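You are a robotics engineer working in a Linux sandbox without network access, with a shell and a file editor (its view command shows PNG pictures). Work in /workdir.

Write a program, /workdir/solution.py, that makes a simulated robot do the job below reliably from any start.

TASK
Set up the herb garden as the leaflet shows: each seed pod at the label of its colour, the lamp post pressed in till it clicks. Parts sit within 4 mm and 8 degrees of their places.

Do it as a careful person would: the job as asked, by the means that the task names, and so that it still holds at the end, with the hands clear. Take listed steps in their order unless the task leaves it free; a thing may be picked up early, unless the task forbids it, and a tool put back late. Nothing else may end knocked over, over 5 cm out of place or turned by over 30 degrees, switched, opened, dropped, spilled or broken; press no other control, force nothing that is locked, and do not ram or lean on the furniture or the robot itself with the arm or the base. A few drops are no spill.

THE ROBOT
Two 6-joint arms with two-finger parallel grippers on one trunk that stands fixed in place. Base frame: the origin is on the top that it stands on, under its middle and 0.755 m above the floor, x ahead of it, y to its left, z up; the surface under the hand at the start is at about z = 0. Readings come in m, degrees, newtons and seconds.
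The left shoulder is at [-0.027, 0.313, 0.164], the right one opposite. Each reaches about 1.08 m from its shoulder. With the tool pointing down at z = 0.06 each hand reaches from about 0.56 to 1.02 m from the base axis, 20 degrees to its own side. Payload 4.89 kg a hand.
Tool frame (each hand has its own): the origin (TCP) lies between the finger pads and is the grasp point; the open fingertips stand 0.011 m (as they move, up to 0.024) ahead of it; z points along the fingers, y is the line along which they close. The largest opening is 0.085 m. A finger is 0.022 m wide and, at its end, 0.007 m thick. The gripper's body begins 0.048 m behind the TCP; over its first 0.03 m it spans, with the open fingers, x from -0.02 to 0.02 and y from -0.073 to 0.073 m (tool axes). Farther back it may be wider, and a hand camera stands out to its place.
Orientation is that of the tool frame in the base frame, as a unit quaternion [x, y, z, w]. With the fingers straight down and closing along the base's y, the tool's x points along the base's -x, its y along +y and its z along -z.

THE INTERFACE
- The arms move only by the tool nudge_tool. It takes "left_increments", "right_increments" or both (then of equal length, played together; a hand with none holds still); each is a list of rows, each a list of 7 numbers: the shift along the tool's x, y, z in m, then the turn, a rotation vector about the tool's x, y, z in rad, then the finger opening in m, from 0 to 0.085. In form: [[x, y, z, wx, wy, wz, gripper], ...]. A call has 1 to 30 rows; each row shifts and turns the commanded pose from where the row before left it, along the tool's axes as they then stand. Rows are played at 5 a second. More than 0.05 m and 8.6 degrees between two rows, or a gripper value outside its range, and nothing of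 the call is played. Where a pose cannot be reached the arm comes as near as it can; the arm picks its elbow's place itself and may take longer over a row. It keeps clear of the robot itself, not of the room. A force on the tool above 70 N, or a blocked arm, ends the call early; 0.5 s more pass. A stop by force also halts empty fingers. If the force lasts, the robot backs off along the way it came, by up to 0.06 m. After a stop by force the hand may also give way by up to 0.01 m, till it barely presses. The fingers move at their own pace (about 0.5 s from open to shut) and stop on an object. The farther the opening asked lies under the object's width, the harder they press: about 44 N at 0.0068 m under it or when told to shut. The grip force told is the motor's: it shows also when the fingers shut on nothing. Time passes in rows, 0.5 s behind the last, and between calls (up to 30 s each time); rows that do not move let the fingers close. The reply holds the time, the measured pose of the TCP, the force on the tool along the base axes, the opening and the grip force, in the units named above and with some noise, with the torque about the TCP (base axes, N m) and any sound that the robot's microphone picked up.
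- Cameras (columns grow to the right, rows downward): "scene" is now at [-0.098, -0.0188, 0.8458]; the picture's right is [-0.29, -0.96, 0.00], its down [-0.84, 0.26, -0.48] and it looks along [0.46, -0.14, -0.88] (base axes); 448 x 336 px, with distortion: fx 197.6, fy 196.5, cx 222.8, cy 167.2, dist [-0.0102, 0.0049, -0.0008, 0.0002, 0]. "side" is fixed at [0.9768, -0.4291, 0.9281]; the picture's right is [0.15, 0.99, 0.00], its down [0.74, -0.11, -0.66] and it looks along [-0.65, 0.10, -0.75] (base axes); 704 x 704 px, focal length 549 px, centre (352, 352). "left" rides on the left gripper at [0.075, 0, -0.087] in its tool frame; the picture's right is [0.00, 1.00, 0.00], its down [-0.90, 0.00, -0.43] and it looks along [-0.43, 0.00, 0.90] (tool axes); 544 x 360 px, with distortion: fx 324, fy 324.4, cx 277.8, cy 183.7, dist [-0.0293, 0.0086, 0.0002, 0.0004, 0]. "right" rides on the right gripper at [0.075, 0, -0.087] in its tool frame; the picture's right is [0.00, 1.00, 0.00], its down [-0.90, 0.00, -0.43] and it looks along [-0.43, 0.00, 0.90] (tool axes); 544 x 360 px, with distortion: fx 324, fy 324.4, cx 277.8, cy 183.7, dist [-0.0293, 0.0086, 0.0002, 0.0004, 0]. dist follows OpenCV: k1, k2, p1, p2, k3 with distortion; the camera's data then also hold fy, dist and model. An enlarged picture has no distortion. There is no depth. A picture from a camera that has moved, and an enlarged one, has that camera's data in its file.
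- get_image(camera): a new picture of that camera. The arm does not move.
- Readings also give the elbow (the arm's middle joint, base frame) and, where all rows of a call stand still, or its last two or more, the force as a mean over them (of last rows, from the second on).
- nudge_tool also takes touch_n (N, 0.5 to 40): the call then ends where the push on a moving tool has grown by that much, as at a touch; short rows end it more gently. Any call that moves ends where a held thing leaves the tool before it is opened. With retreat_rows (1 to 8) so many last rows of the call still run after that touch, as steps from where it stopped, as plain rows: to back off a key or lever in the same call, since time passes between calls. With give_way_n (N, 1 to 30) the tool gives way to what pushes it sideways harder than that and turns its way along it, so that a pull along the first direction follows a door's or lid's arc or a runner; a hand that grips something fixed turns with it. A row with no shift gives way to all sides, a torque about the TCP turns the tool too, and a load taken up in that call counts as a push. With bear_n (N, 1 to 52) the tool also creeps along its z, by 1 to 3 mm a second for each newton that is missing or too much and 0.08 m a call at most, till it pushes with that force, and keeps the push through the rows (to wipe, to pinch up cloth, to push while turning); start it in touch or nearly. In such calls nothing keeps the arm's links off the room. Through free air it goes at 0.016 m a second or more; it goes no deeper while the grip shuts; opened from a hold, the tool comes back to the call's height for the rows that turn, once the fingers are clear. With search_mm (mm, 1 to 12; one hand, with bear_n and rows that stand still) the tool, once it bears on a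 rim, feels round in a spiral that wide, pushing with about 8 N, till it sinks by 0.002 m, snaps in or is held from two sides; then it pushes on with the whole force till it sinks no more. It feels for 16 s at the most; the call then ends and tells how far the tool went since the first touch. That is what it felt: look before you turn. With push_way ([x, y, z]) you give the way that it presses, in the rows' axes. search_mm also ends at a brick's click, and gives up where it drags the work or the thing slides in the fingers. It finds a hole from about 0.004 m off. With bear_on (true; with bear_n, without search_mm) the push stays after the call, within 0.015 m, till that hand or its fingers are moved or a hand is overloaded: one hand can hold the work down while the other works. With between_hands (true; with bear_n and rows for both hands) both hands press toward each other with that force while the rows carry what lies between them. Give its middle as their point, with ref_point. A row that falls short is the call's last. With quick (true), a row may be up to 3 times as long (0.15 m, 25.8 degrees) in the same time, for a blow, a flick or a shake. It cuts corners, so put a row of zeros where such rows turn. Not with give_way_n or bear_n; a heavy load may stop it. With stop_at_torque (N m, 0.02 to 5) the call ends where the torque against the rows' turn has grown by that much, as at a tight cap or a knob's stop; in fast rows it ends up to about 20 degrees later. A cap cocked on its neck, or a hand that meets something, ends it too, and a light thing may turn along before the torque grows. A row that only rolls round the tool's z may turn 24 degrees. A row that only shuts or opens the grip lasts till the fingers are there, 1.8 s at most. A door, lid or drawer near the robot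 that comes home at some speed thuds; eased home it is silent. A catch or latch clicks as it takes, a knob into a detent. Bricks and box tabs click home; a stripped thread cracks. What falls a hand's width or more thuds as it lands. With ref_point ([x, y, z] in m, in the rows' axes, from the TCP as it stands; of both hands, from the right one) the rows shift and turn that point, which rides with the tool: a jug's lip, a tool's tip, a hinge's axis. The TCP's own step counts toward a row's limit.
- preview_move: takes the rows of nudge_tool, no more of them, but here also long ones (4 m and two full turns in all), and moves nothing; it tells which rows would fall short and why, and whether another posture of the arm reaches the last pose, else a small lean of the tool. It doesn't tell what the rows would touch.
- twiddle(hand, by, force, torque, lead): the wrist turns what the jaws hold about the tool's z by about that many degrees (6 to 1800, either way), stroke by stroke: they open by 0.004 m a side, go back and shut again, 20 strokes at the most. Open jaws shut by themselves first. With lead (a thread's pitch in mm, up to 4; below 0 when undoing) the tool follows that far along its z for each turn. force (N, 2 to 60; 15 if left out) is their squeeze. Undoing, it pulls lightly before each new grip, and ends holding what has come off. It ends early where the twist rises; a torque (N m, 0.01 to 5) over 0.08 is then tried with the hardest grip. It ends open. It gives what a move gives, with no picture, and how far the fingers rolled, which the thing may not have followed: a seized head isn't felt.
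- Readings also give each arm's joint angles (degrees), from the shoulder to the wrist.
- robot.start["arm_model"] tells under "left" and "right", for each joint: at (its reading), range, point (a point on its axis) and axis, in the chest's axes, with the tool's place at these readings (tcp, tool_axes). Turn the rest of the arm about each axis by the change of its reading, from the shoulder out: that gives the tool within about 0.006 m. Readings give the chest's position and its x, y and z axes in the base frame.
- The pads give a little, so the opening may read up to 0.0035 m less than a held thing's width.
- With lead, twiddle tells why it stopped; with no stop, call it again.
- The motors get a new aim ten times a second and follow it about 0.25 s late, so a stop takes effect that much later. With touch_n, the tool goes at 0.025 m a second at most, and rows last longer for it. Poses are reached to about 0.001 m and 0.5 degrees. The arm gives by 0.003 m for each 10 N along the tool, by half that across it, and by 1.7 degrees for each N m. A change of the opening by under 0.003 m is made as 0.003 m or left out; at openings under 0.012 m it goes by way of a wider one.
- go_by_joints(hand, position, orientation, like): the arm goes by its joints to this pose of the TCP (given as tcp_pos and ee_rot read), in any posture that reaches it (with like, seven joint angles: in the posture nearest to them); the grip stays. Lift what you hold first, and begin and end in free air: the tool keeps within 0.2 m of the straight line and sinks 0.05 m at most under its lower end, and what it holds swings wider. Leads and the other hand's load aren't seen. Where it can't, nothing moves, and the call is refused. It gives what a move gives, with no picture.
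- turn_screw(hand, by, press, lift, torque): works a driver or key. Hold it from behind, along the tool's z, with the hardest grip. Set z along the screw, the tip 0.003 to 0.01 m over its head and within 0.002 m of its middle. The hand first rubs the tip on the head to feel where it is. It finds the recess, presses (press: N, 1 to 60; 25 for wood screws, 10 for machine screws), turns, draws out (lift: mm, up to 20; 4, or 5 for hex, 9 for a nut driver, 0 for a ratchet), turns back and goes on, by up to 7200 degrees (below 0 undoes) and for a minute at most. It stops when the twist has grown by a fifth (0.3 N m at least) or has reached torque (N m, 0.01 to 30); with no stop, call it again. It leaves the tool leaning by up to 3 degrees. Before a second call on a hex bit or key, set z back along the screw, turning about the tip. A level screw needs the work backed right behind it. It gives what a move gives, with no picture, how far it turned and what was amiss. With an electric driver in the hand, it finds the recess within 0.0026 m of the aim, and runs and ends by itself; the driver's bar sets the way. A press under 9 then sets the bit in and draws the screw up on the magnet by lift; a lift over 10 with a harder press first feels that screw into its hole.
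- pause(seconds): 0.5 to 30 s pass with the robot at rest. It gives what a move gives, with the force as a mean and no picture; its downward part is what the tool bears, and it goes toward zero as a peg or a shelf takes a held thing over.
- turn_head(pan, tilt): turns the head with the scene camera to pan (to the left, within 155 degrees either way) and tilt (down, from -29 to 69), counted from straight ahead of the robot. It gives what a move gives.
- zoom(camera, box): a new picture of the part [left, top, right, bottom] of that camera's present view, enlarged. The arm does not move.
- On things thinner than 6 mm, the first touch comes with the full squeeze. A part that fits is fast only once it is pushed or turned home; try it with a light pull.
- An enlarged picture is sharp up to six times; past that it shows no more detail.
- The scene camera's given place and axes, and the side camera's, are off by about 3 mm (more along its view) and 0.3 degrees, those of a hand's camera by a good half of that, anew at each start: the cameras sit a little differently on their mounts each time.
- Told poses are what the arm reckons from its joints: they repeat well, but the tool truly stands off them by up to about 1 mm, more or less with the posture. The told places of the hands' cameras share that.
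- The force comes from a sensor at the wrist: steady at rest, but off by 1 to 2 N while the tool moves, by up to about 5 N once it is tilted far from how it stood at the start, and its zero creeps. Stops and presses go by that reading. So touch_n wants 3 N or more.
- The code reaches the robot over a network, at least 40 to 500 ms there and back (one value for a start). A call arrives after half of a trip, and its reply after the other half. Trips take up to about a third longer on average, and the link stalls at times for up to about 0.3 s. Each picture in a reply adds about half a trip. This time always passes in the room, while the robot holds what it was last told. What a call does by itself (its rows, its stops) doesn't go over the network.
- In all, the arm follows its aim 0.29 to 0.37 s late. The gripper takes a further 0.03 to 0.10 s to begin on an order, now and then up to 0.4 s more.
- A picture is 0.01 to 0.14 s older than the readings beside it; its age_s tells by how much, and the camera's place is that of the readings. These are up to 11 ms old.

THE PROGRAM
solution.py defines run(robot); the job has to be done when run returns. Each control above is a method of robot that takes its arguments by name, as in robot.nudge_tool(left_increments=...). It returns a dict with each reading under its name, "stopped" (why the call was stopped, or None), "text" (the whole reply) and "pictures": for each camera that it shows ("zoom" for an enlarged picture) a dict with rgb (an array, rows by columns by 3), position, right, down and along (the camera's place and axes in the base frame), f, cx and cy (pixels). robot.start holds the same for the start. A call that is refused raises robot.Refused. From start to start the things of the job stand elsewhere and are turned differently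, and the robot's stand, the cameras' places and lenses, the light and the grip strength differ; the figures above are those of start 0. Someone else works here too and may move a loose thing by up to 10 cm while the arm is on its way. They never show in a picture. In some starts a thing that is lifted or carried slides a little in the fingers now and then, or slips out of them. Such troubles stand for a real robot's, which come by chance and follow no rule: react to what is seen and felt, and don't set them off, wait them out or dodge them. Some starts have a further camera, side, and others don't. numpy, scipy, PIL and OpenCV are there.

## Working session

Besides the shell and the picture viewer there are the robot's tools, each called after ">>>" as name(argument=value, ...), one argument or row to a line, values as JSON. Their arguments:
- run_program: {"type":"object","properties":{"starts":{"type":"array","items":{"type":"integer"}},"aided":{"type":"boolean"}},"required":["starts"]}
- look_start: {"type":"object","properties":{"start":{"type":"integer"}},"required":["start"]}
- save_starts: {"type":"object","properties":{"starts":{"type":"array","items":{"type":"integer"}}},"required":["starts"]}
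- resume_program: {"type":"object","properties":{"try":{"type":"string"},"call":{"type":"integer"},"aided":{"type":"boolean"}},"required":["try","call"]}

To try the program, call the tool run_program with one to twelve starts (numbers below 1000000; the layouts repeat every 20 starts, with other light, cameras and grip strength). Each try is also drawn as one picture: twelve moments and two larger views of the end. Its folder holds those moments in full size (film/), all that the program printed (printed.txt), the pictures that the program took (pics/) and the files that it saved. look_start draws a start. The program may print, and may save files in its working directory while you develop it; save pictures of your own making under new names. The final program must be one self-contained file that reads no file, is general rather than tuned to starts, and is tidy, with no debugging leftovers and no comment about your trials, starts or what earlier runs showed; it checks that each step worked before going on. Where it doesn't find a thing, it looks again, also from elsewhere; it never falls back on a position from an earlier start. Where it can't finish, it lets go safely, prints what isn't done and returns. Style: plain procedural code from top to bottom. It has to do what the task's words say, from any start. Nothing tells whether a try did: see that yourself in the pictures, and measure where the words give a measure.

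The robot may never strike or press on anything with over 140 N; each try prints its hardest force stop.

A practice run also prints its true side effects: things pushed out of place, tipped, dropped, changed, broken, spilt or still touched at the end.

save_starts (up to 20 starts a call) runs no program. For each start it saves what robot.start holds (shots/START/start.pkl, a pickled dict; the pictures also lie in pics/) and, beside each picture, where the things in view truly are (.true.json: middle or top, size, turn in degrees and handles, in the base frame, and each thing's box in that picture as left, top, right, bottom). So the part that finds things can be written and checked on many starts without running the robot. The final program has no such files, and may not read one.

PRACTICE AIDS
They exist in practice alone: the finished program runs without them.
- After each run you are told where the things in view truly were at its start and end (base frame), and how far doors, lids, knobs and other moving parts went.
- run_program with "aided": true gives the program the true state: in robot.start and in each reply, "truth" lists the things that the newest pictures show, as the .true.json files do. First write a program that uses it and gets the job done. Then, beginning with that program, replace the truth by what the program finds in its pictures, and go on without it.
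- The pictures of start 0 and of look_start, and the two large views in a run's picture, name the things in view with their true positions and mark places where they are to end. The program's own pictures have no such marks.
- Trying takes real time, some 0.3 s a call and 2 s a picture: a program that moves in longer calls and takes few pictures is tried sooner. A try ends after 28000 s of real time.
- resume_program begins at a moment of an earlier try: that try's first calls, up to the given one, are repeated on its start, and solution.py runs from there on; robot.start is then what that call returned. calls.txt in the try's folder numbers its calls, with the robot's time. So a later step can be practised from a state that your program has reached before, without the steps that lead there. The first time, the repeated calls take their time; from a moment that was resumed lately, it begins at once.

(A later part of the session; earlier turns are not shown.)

```bash
cd /workdir && cat build.sh resume.sh && wc -l src/*.py dev/*.py && cat src/a_vision.py
```

```text
#!/bin/bash
# ./build.sh [task file] [debug]  ; lines ending in '# dbg' are dropped from the clean build
cd /workdir
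T=${1:-src/c_task.py}
if [ "$2" = clean ]; then cat src/a_vision.py src/b_motion.py $T | grep -v '# dbg$' > solution.py
else cat src/a_vision.py src/b_motion.py $T dev/debug.py > solution.py; fi
python3 -m py_compile solution.py
#!/bin/bash
# ./resume.sh RUNDIR checkpoint [task] : build with embedded state and tell the call number
cd /workdir; ./build.sh $3
echo "RESUME = '$(base64 -w0 runs/$1/cp_$2.pkl)'" >> solution.py
grep "CP" runs/$1/printed.txt | tr -d ' ' | grep "CP$2t"
   393 src/a_vision.py
   137 src/b_motion.py
   444 src/c_task.py
    34 dev/debug.py
    23 dev/dims.py
    46 dev/e1.py
   410 dev/e_task.py
    57 dev/lib0.py
    24 dev/m1.py
    33 dev/m2.py
    16 dev/m3.py
    29 dev/m4.py
    18 dev/m5.py
    16 dev/mont.py
    38 dev/off.py
     9 dev/show.py
     9 dev/survey_task.py
    10 dev/t1.py
    23 dev/t2.py
    14 dev/t3.py
    25 dev/t4.py
    10 dev/t5.py
    25 dev/t6.py
    20 dev/t7.py
    17 dev/t8.py
    88 dev/v0.py
  1968 total
"""Set up the herb garden as the leaflet shows.

Lengths are in mm, angles in degrees, and poses are 4 x 4 matrices in the base frame. Parts are found
by matching the edges of their shapes in the hand cameras' pictures.
"""
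import itertools

import cv2
import numpy as np
from scipy.spatial.transform import Rotation


# ---------------------------------------------------------------- poses

def pose(point=(0, 0, 0), yaw=0, pitch=0, roll=0):
    result = np.eye(4)
    result[:3, :3] = Rotation.from_euler("ZYX", [yaw, pitch, roll], degrees=True).as_matrix()
    result[:3, 3] = point
    return result


def twist(step):
    """The pose for a shift (first three numbers) and a rotation vector (last three)."""
    result = pose(step[:3])
    result[:3, :3] = Rotation.from_rotvec(step[3:], degrees=True).as_matrix()
    return result


def untwist(frame):
    return np.r_[frame[:3, 3], Rotation.from_matrix(frame[:3, :3]).as_rotvec(degrees=True)]


def inverse(frame):
    return np.linalg.inv(frame)


def carried(frame, points):
    return np.asarray(points, float) @ frame[:3, :3].T + frame[:3, 3]


def shifted(frame, by):
    result = frame.copy()
    result[:3, 3] += by
    return result


def raised(frame, by):
    return shifted(frame, (0, 0, by))


def yaw_of(frame):
    return np.degrees(np.arctan2(frame[1, 0], frame[0, 0]))


def tilt_of(frame):
    return np.degrees(np.arccos(np.clip(frame[2, 2], -1, 1)))


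def wrapped(angle):
    return (angle + 180) % 360 - 180


def apart(one, other):
    """The level distance between two poses."""
    return np.linalg.norm(one[:2, 3] - other[:2, 3])


# ---------------------------------------------------------------- shapes

def line(start, end, pitch):
    """Points along a straight edge, each followed by the edge's direction."""
    start, span = np.array(start, float), np.subtract(end, start)
    count = max(3, int(np.linalg.norm(span) / pitch))
    points = start + (np.arange(count)[:, None] + 0.5) / count * span
    return np.c_[points, np.tile(span / np.linalg.norm(span), (count, 1))]


def ring(radius, z, pitch, x=0, y=0):
    angle = np.linspace(0, 2 * np.pi, max(12, int(2 * np.pi * radius / pitch)), endpoint=False)
    cos, sin = np.cos(angle), np.sin(angle)
    return np.c_[x + radius * cos, y + radius * sin, z + 0 * cos, -sin, cos, 0 * cos]


def rectangle(x0, x1, y0, y1, z, pitch, corner=0.5):
    return np.vstack([line((x0 + corner, y, z), (x1 - corner, y, z), pitch) for y in (y0, y1)]
                     + [line((x, y0 + corner, z), (x, y1 - corner, z), pitch) for x in (x0, x1)])


def box_edges(x0, x1, y0, y1, z0, z1, pitch):
    return np.vstack([rectangle(x0, x1, y0, y1, z, pitch) for z in (z0, z1)]
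                     + [line((x, y, z0), (x, y, z1), pitch) for x in (x0, x1) for y in (y0, y1)])


def tube_edges(outer_x, outer_y, inner_x, inner_y, z, pitch, x=0, y=0):
    return np.vstack([rectangle(x - half_x, x + half_x, y - half_y, y + half_y, z, pitch, corner=1)
                      for half_x, half_y in ((outer_x, outer_y), (inner_x, inner_y))])


def tube_walls(outer_x, outer_y, inner_x, inner_y, z0, z1):
    return [(-outer_x, outer_x, -outer_y, -inner_y, z0, z1), (-outer_x, outer_x, inner_y, outer_y, z0, z1),
            (-outer_x, -inner_x, -outer_y, outer_y, z0, z1), (inner_x, outer_x, -outer_y, outer_y, z0, z1)]


def box(x0, x1, y0, y1, z0, z1):
    """A convex solid: one row (outward normal, distance from the origin) for each face."""
    return np.tile(np.c_[np.vstack([np.eye(3), -np.eye(3)]), [x1, y1, z1, -x0, -y0, -z0]], (3, 1))


def cone(r0, z0, r1, z1):
    angle = np.arange(16) * np.pi / 8
    slope = (r1 - r0) / (z1 - z0)
    sides = np.c_[np.cos(angle), np.sin(angle), np.full(16, -slope), np.full(16, 0.98 * (r0 - slope * z0))]
    return np.vstack([sides / np.hypot(1, slope), [0, 0, 1, z1], [0, 0, -1, -z0]])


def shape(edges, boxes=(), cones=(), flanks=None, **facts):
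    """A part: its sharp edges, the solids that fill it, and the round flanks that show an outline."""
    return dict(edges=np.vstack(edges), solids=np.array([box(*b) for b in boxes] + [cone(*c) for c in cones]),
                flanks=cones if flanks is None else flanks, **facts)


def solids_at(solids, frame):
    normals = solids[..., :3] @ frame[:3, :3].T
    return np.concatenate([normals, solids[..., 3:] + normals @ frame[:3, 3:]], -1)


HOLES = [(x, 17.8) for x in (-112, -56, 0, 56, 112)]
GAUGE_HOLE = (84, -13.2)
SOCKET = (0, 74)
PEN = (-95, -12)
NOTHING = np.zeros((0, 18, 4))

# Each part's origin is under its middle (the lamp's is under its sleeve); its x runs along the tank.
# "size" is its radius seen from above, "period" the turn after which it looks the same (0 if round).
SHAPES = {
    "tank": shape(
        [rectangle(-150.2, 150.2, -60.15, 60.15, 74.5, 6, corner=8),
         rectangle(-146.1, 146.1, -56.1, 56.1, 74.5, 14, corner=4),
         rectangle(-149.3, 149.3, -59.3, 59.3, 0.3, 10, corner=8),
         tube_edges(12.25, 10.25, 8.3, 6.3, 60, 2.5, *SOCKET), tube_edges(24.1, 19.1, 20.6, 15.6, 15, 9, *PEN)],
        [*tube_walls(149.8, 59.8, 146.1, 56.1, 0, 74.5), (-12.2, 12.2, 59, 84.2, 10, 60)],
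        size=162, height=76, period=360),
    "pen": shape(
        [tube_edges(23.75, 18.75, 21, 15.8, z, 1.5) for z in (7, 15)], tube_walls(23.75, 18.75, 21, 15.8, 7, 15),
        size=30, height=15, period=180),
    "socket": shape(
        [tube_edges(12.25, 10.25, 8.35, 6.4, 60, 1)], [(-12.2, 12.2, -10.2, 10.2, 10, 60)],
        size=16, height=60, period=180),
    "circulator": shape(
        [box_edges(-19.65, 19.65, -14.55, 14.55, 0, 27.6, 2.5), ring(5.2, 38, 2), ring(5.2, 28, 2)],
        [(-19.65, 19.65, -14.55, 14.55, 0, 27.6)], [(5.2, 27.6, 5.2, 38)], size=25, height=38, period=180),
    "deck": shape(
        [rectangle(-150.2, 150.2, -60.1, 60.1, 11, 6, corner=3), rectangle(-150.2, 150.2, -60.1, 60.1, 6, 18, corner=3),
         ring(6.7, 11, 1.2, *GAUGE_HOLE)]
        + [ring(17, 11, 3.5, *hole) for hole in HOLES]
        + [line((x + side, -52, 26), (x + side, -40, 26), 3) for x, _ in HOLES for side in (-22.9, 22.9)],
        [(-150.2, 150.2, -60.1, 60.1, 6, 11), (-137, 137, -55, -37, 11, 26)], size=162, height=26, period=360),
    "gauge": shape(
        [ring(7, 65, 1.2), ring(9.5, 50, 1.5), ring(6.1, 0.3, 1.2), ring(9.4, 61.4, 3)],
        cones=[(6.12, 0, 6.12, 50), (9.5, 50, 9.5, 61.4), (9.5, 61.4, 7, 65)], size=10, height=65, period=0),
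    "basket": shape(
        [ring(17.4, 47, 3), ring(14.5, 47, 3), ring(21.4, 37, 3), ring(21.4, 34, 3), ring(11.7, 0, 3)],
        cones=[(11.7, 0, 16.5, 34), (21.4, 34, 21.4, 37), (17.4, 37, 17.4, 47)], size=22, height=47, period=0),
    "pod": shape(
        [ring(11.5, 56, 2), ring(4, 56, 1.5), ring(12.45, 34, 2), ring(8.3, 0, 2)],
        cones=[(8.3, 0, 12, 34), (12.45, 34, 12.45, 55)], size=13, height=56, period=0),
    "dome": shape(
        [ring(17.6, 30, 2), ring(21.2, 0.5, 5)], cones=[(21, 0, 17.6, 30), (17.6, 30, 6, 36)], flanks=[],
        size=21, height=36, period=0),
    "post": shape(
        [rectangle(-8, 8, -6, 6, z, 1.5) for z in (0, 190)]
        + [line((x, y, 0), (x, y, 190), 6) for x in (-7.9, 7.9) for y in (-5.9, 5.9)],
        [(-8, 8, -6, 6, 0, 190)], size=10, height=190, period=180),
    "lamp": shape(
        [rectangle(-135, 135, -73.5, -37.5, 31, 7), line((-10, 9.2, 33.5), (10, 9.2, 33.5), 2),
         rectangle(-11.35, 11.35, -9.35, 9.35, 0, 2)]
        + [line((x, -36, 33.5), (x, 8, 33.5), 3) for x in (-11.2, 11.2)]
        + [line((x, y, 0), (x, y, 22), 2.5) for x in (-11.3, 11.3) for y in (-9.3, 9.3)],
        [(-135, 135, -73.5, -37.5, 22, 31), (-11.2, 11.2, -38, 9.2, 22, 33.5), (-11.35, 11.35, -9.35, 9.35, 0, 22)],
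        size=154, height=34, period=360),
}


def fingertip(width):
    """How far the fingertips stand ahead of the TCP at this opening."""
    return np.sqrt(57.5 ** 2 - (width / 2 - 5.7) ** 2) - 33


def finger_boxes(width):
    """Pads, fingers and links at this opening, as boxes in the tool frame."""
    half, tip = width / 2, fingertip(width)
    boxes = [(-11, 11, half, half + 7, tip - 38, tip), (-8, 8, half + 7, half + 13, tip - 38, tip - 6),
             (-14, 14, half, half + 32, tip - 58, tip - 39)]
    return boxes + [(x0, x1, -y1, -y0, z0, z1) for x0, x1, y0, y1, z0, z1 in boxes]


# ---------------------------------------------------------------- matching shapes in pictures

def make_view(shot, mount, fingers):
    """A picture with its camera's pose, its colour gradients and the fingers that stand in it."""
    told = pose(1000 * np.asarray(shot["position"]))
    told[:3, :3] = Rotation.from_matrix(np.c_[shot["right"], shot["down"], shot["along"]]).as_matrix()
    smooth = cv2.GaussianBlur(shot["rgb"].astype(np.float32), (0, 0), 0.8)
    du, dv = (cv2.Sobel(smooth, cv2.CV_32F, *order) / 8 for order in ((1, 0), (0, 1)))
    tensor = np.dstack([(du * du - dv * dv).sum(2), 2 * (du * dv).sum(2), (du * du + dv * dv).sum(2)])
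    return dict(told=told, eye=told @ mount, f=shot["f"], centre=np.array([shot["cx"], shot["cy"]]) - 0.5,
                smooth=smooth, tensor=tensor, grain=max(1.0, np.sqrt(np.percentile(tensor[..., 2], 30))),
                fingers=fingers, responses={})


def project(view, points):
    local = carried(inverse(view["eye"]), points)
    return view["centre"] + view["f"] * local[..., :2] / np.maximum(local[..., 2:], 1)


def inside(view, pixels, margin=3):
    return ((pixels > margin) & (pixels < np.array(view["smooth"].shape[1::-1]) - 1 - margin)).all(-1)


def sample(image, pixels):
    pixels = np.float32(pixels)
    return cv2.remap(image, pixels[..., 0], pixels[..., 1], cv2.INTER_LINEAR, borderMode=cv2.BORDER_REPLICATE)


def hidden(points, eye, solids, margin):
    """Which points lie behind any of the solids, these being grown by the margin."""
    at_eye = solids[..., :3] @ eye - solids[..., 3] - margin
    change = (points @ solids[..., :3].reshape(-1, 3).T).reshape(len(points), *solids.shape[:2])
    change -= solids[..., :3] @ eye
    share = -at_eye / np.where(abs(change) < 1e-9, 1e-9, change)
    entry = np.where(change < 0, share, 0).max(2)
    leave = np.minimum(np.where(change >= 0, share, 1).min(2), 1)
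    return (entry < leave).any(1)


def outline(view, kind, frame, others=NOTHING):
    """The edge points of a part that the camera would see, and their directions."""
    part = SHAPES[kind]
    eye = carried(inverse(frame), view["eye"][:3, 3])
    edges = [part["edges"]]
    for r0, z0, r1, z1 in part["flanks"]:
        cosine = (r0 + (r1 - r0) / (z1 - z0) * (eye[2] - z0)) / max(np.hypot(*eye[:2]), 1e-6)
        if abs(cosine) < 0.9 and z1 - z0 > 5:
            for angle in np.arctan2(eye[1], eye[0]) + np.arccos(cosine) * np.array([1, -1]):
                cos, sin = np.cos(angle), np.sin(angle)
                edges.append(line((r0 * cos, r0 * sin, z0), (r1 * cos, r1 * sin, z1), 2.5))
    edges = np.vstack(edges)
    sight = edges[:, :3] - eye
    keep = abs((sight * edges[:, 3:]).sum(1)) < 0.985 * np.linalg.norm(sight, axis=1)
    if kind != "dome":
        keep &= ~hidden(edges[:, :3], eye, part["solids"], -0.4)
    points = carried(frame, edges[keep, :3])
    keep_too = ~hidden(points, view["eye"][:3, 3], others, -0.3)
    return points[keep_too], edges[keep, 3:][keep_too] @ frame[:3, :3].T


def across(view, points, directions):
    """The pixels of edge points, and the unit normals of the edges there."""
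    pixels = project(view, points)
    along = project(view, points + 0.1 * directions) - pixels
    along /= np.linalg.norm(along, axis=1, keepdims=True) + 1e-12
    return pixels, np.c_[-along[:, 1], along[:, 0]]


def nearest_edges(view, kind, frame, reach, others):
    """For each visible edge point of the part: the normal in the picture, how many pixels along it
    a like edge lies (within reach, in mm), whether there is one, and the pixels per mm there."""
    points, directions = outline(view, kind, frame, others)
    pixels, normals = across(view, points, directions)
    keep = inside(view, pixels) & ~hidden(points, view["eye"][:3, 3], view["fingers"], 0.7)
    points, pixels, normals = points[keep], pixels[keep], normals[keep]
    if len(points) == 0:
        return points, normals, np.zeros(0), np.zeros(0, bool), np.zeros(0)
    scale = view["f"] / carried(inverse(view["eye"]), points)[:, 2]
    span = np.clip(reach * scale, 1.5, 20)[:, None]
    steps = np.arange(-np.ceil(span.max()) - 0.5, span.max() + 1, 0.5)
    tensor = sample(view["tensor"], pixels[:, None] + steps[:, None] * normals[:, None])
    double = np.c_[normals[:, 0] ** 2 - normals[:, 1] ** 2, 2 * normals[:, 0] * normals[:, 1]]
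    power = np.sqrt(np.maximum((tensor[..., :2] * double[:, None]).sum(2), 0))
    before, here, after = power[:, :-2], power[:, 1:-1], power[:, 2:]
    peak = ((here >= before) & (here > after) & (here > 2 * view["grain"]) & (abs(steps[1:-1]) <= span)
            & (here ** 2 > 0.7 * tensor[:, 1:-1, 2]))
    merit = peak * here / (here + 6 * view["grain"]) * np.exp(-(steps[1:-1] / span) ** 2)
    best = np.arange(len(points)), merit.argmax(1)
    bend = np.minimum(before[best] - 2 * here[best] + after[best], -1e-6)
    offsets = steps[1:-1][best[1]] + np.clip(0.25 * (before[best] - after[best]) / bend, -0.3, 0.3)
    return points, normals, offsets, peak[best], scale


def leverage(view, points, normals, pivot):
    """How many pixels edge points move along their normals for each mm and degree of a twist at the pivot."""
    local = carried(inverse(view["eye"]), points)
    depth = local[:, 2:]
    push = view["f"] / depth * np.c_[normals, -(normals * local[:, :2]).sum(1, keepdims=True) / depth]
    push = push @ view["eye"][:3, :3].T @ pivot[:3, :3]
    return np.c_[push, np.radians(np.cross(carried(inverse(pivot), points), push))]


def solve(rows, offsets, found, tolerance, so_far, spread):
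    """A robust least-squares step that keeps the sum of all steps within about the spread."""
    weights, step = found * 1.0, np.zeros(len(spread))
    for _ in range(4):
        weighted = rows.T * weights
        step = np.linalg.solve(weighted @ rows + np.diag(spread ** -2.0), weighted @ offsets - so_far / spread ** 2)
        weights = found / (1 + ((offsets - rows @ step) / tolerance) ** 2)
    return step


def fit(view, kind, frame, spread, reach=2.0, others=NOTHING, pivot=None):
    """Refine a part's pose. The spread says how far it may shift along and turn about the pivot's axes.
    Returns the pose and the share of its visible edges that the picture confirms."""
    pivot = pose(frame[:3, 3]) if pivot is None else pivot
    spread, total, moved = np.array(spread, float), np.zeros(6), frame
    for span in (reach, 0.7 * reach, 0.5 * reach, 0.8, 0.5):
        points, normals, offsets, found, scale = nearest_edges(view, kind, moved, span, others)
        if found.sum() < 12:
            return frame, 0.0
        tolerance = np.maximum(0.4, 0.35 * span * scale)
        total += solve(leverage(view, points, normals, pivot), offsets, found, tolerance, total, spread)
        moved = pivot @ twist(total) @ inverse(pivot) @ frame
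    points, _, offsets, found, scale = nearest_edges(view, kind, moved, 0.6, others)
    confirmed = found & (abs(offsets) < np.maximum(0.8, 0.5 * scale))
    return moved, confirmed.sum() / max(len(points), 0.35 * len(SHAPES[kind]["edges"]))


def responses(view, blur):
    """For eight edge directions: how clearly such an edge lies within so many pixels of each pixel."""
    if blur not in view["responses"]:
        tensor = view["tensor"]
        soft = tensor[..., :2] / (tensor[..., 2:] + (3 * view["grain"]) ** 2)
        kernel = cv2.getStructuringElement(cv2.MORPH_ELLIPSE, (2 * blur + 1, 2 * blur + 1))
        maps = np.array([cv2.dilate(np.maximum(soft @ np.float32([np.cos(a), np.sin(a)]), 0) ** 2, kernel)
                         for a in np.arange(8) * np.pi / 4])
        maps -= 0.6 * maps.mean(0)
        maps[:, [0, -1]] = maps[:, :, [0, -1]] = 0
        view["responses"][blur] = maps
    return view["responses"][blur]


def sweep(view, kind, frames, shifts, pitch, others=NOTHING, count=4):
    """Try the part at each of the frames under each of the shifts. Returns the best distinct poses."""
    camera = inverse(view["eye"])
    depth = np.median([carried(camera, frame[:3, 3])[2] for frame in frames]) - SHAPES[kind]["height"] / 2
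    maps = responses(view, int(np.clip(round(0.5 * pitch * view["f"] / max(depth, 50)), 1, 8)))
    moves = np.float32(shifts @ camera[:3, :3].T)
    ranked = []
    for frame in frames:
        points, directions = outline(view, kind, frame, others)
        if len(points) < 12:
            continue
        every = -(-len(points) // 90)
        points, directions = points[::every], directions[::every]
        normals = across(view, points, directions)[1]
        bins = np.round(np.arctan2(normals[:, 1], normals[:, 0]) / (np.pi / 8)).astype(int) % 8
        x, y, z = (np.float32(carried(camera, points))[None] + moves[:, None]).transpose(2, 0, 1)
        zoom = np.float32(view["f"]) / np.maximum(z, 1)
        u = np.clip(x * zoom + np.float32(view["centre"][0] + 0.5), 0, maps.shape[2] - 1).astype(np.int32)
        v = np.clip(y * zoom + np.float32(view["centre"][1] + 0.5), 0, maps.shape[1] - 1).astype(np.int32)
        scores = maps[bins, v, u].mean(1)
        for _ in range(min(count, 3)):
            best = scores.argmax()
            ranked.append((scores[best], shifted(frame, shifts[best])))
            scores[np.linalg.norm(shifts - shifts[best], axis=1) < 3 * pitch] = -1
    distinct = []
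    marks = [(0, 0, 0), (0, 0, SHAPES[kind]["height"]), (SHAPES[kind]["size"] if SHAPES[kind]["period"] else 0, 0, 0)]
    for _, frame in sorted(ranked, key=lambda entry: -entry[0]):
        if all(abs(carried(frame, marks) - carried(other, marks)).max() > 2.5 * pitch for other in distinct):
            distinct.append(frame)
            if len(distinct) == count:
                break
    return distinct


def grid(half, pitch, first=(1, 0, 0), second=(0, 1, 0)):
    steps = np.arange(-(half // pitch), half // pitch + 1) * pitch
    return np.array([a * np.array(first) + b * np.array(second) for a in steps for b in steps], float)


STANDING = (20, 20, 1.0, 0.1, 0.1, 20)


def scan(view, kind, floor, count):
    """The likeliest places in a whole picture for parts of a kind that stand upright at the floor's height."""
    part = SHAPES[kind]
    pitch, tile = (8, 240) if part["size"] > 100 else (3, 90)
    turn = np.degrees(1.2 * pitch / part["size"])
    yaws = np.linspace(0, part["period"], int(part["period"] / turn) or 1, endpoint=False)
    frames = []
    for middle in grid(720, tile) + (*view["eye"][:2, 3], floor):
        corners = middle + grid(tile / 2, tile / 2) + (0, 0, part["height"])
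        if inside(view, project(view, corners)).any():
            frames += [pose(middle, yaw) for yaw in yaws]
    return sweep(view, kind, frames, grid(tile / 2, pitch), pitch, count=count)
```

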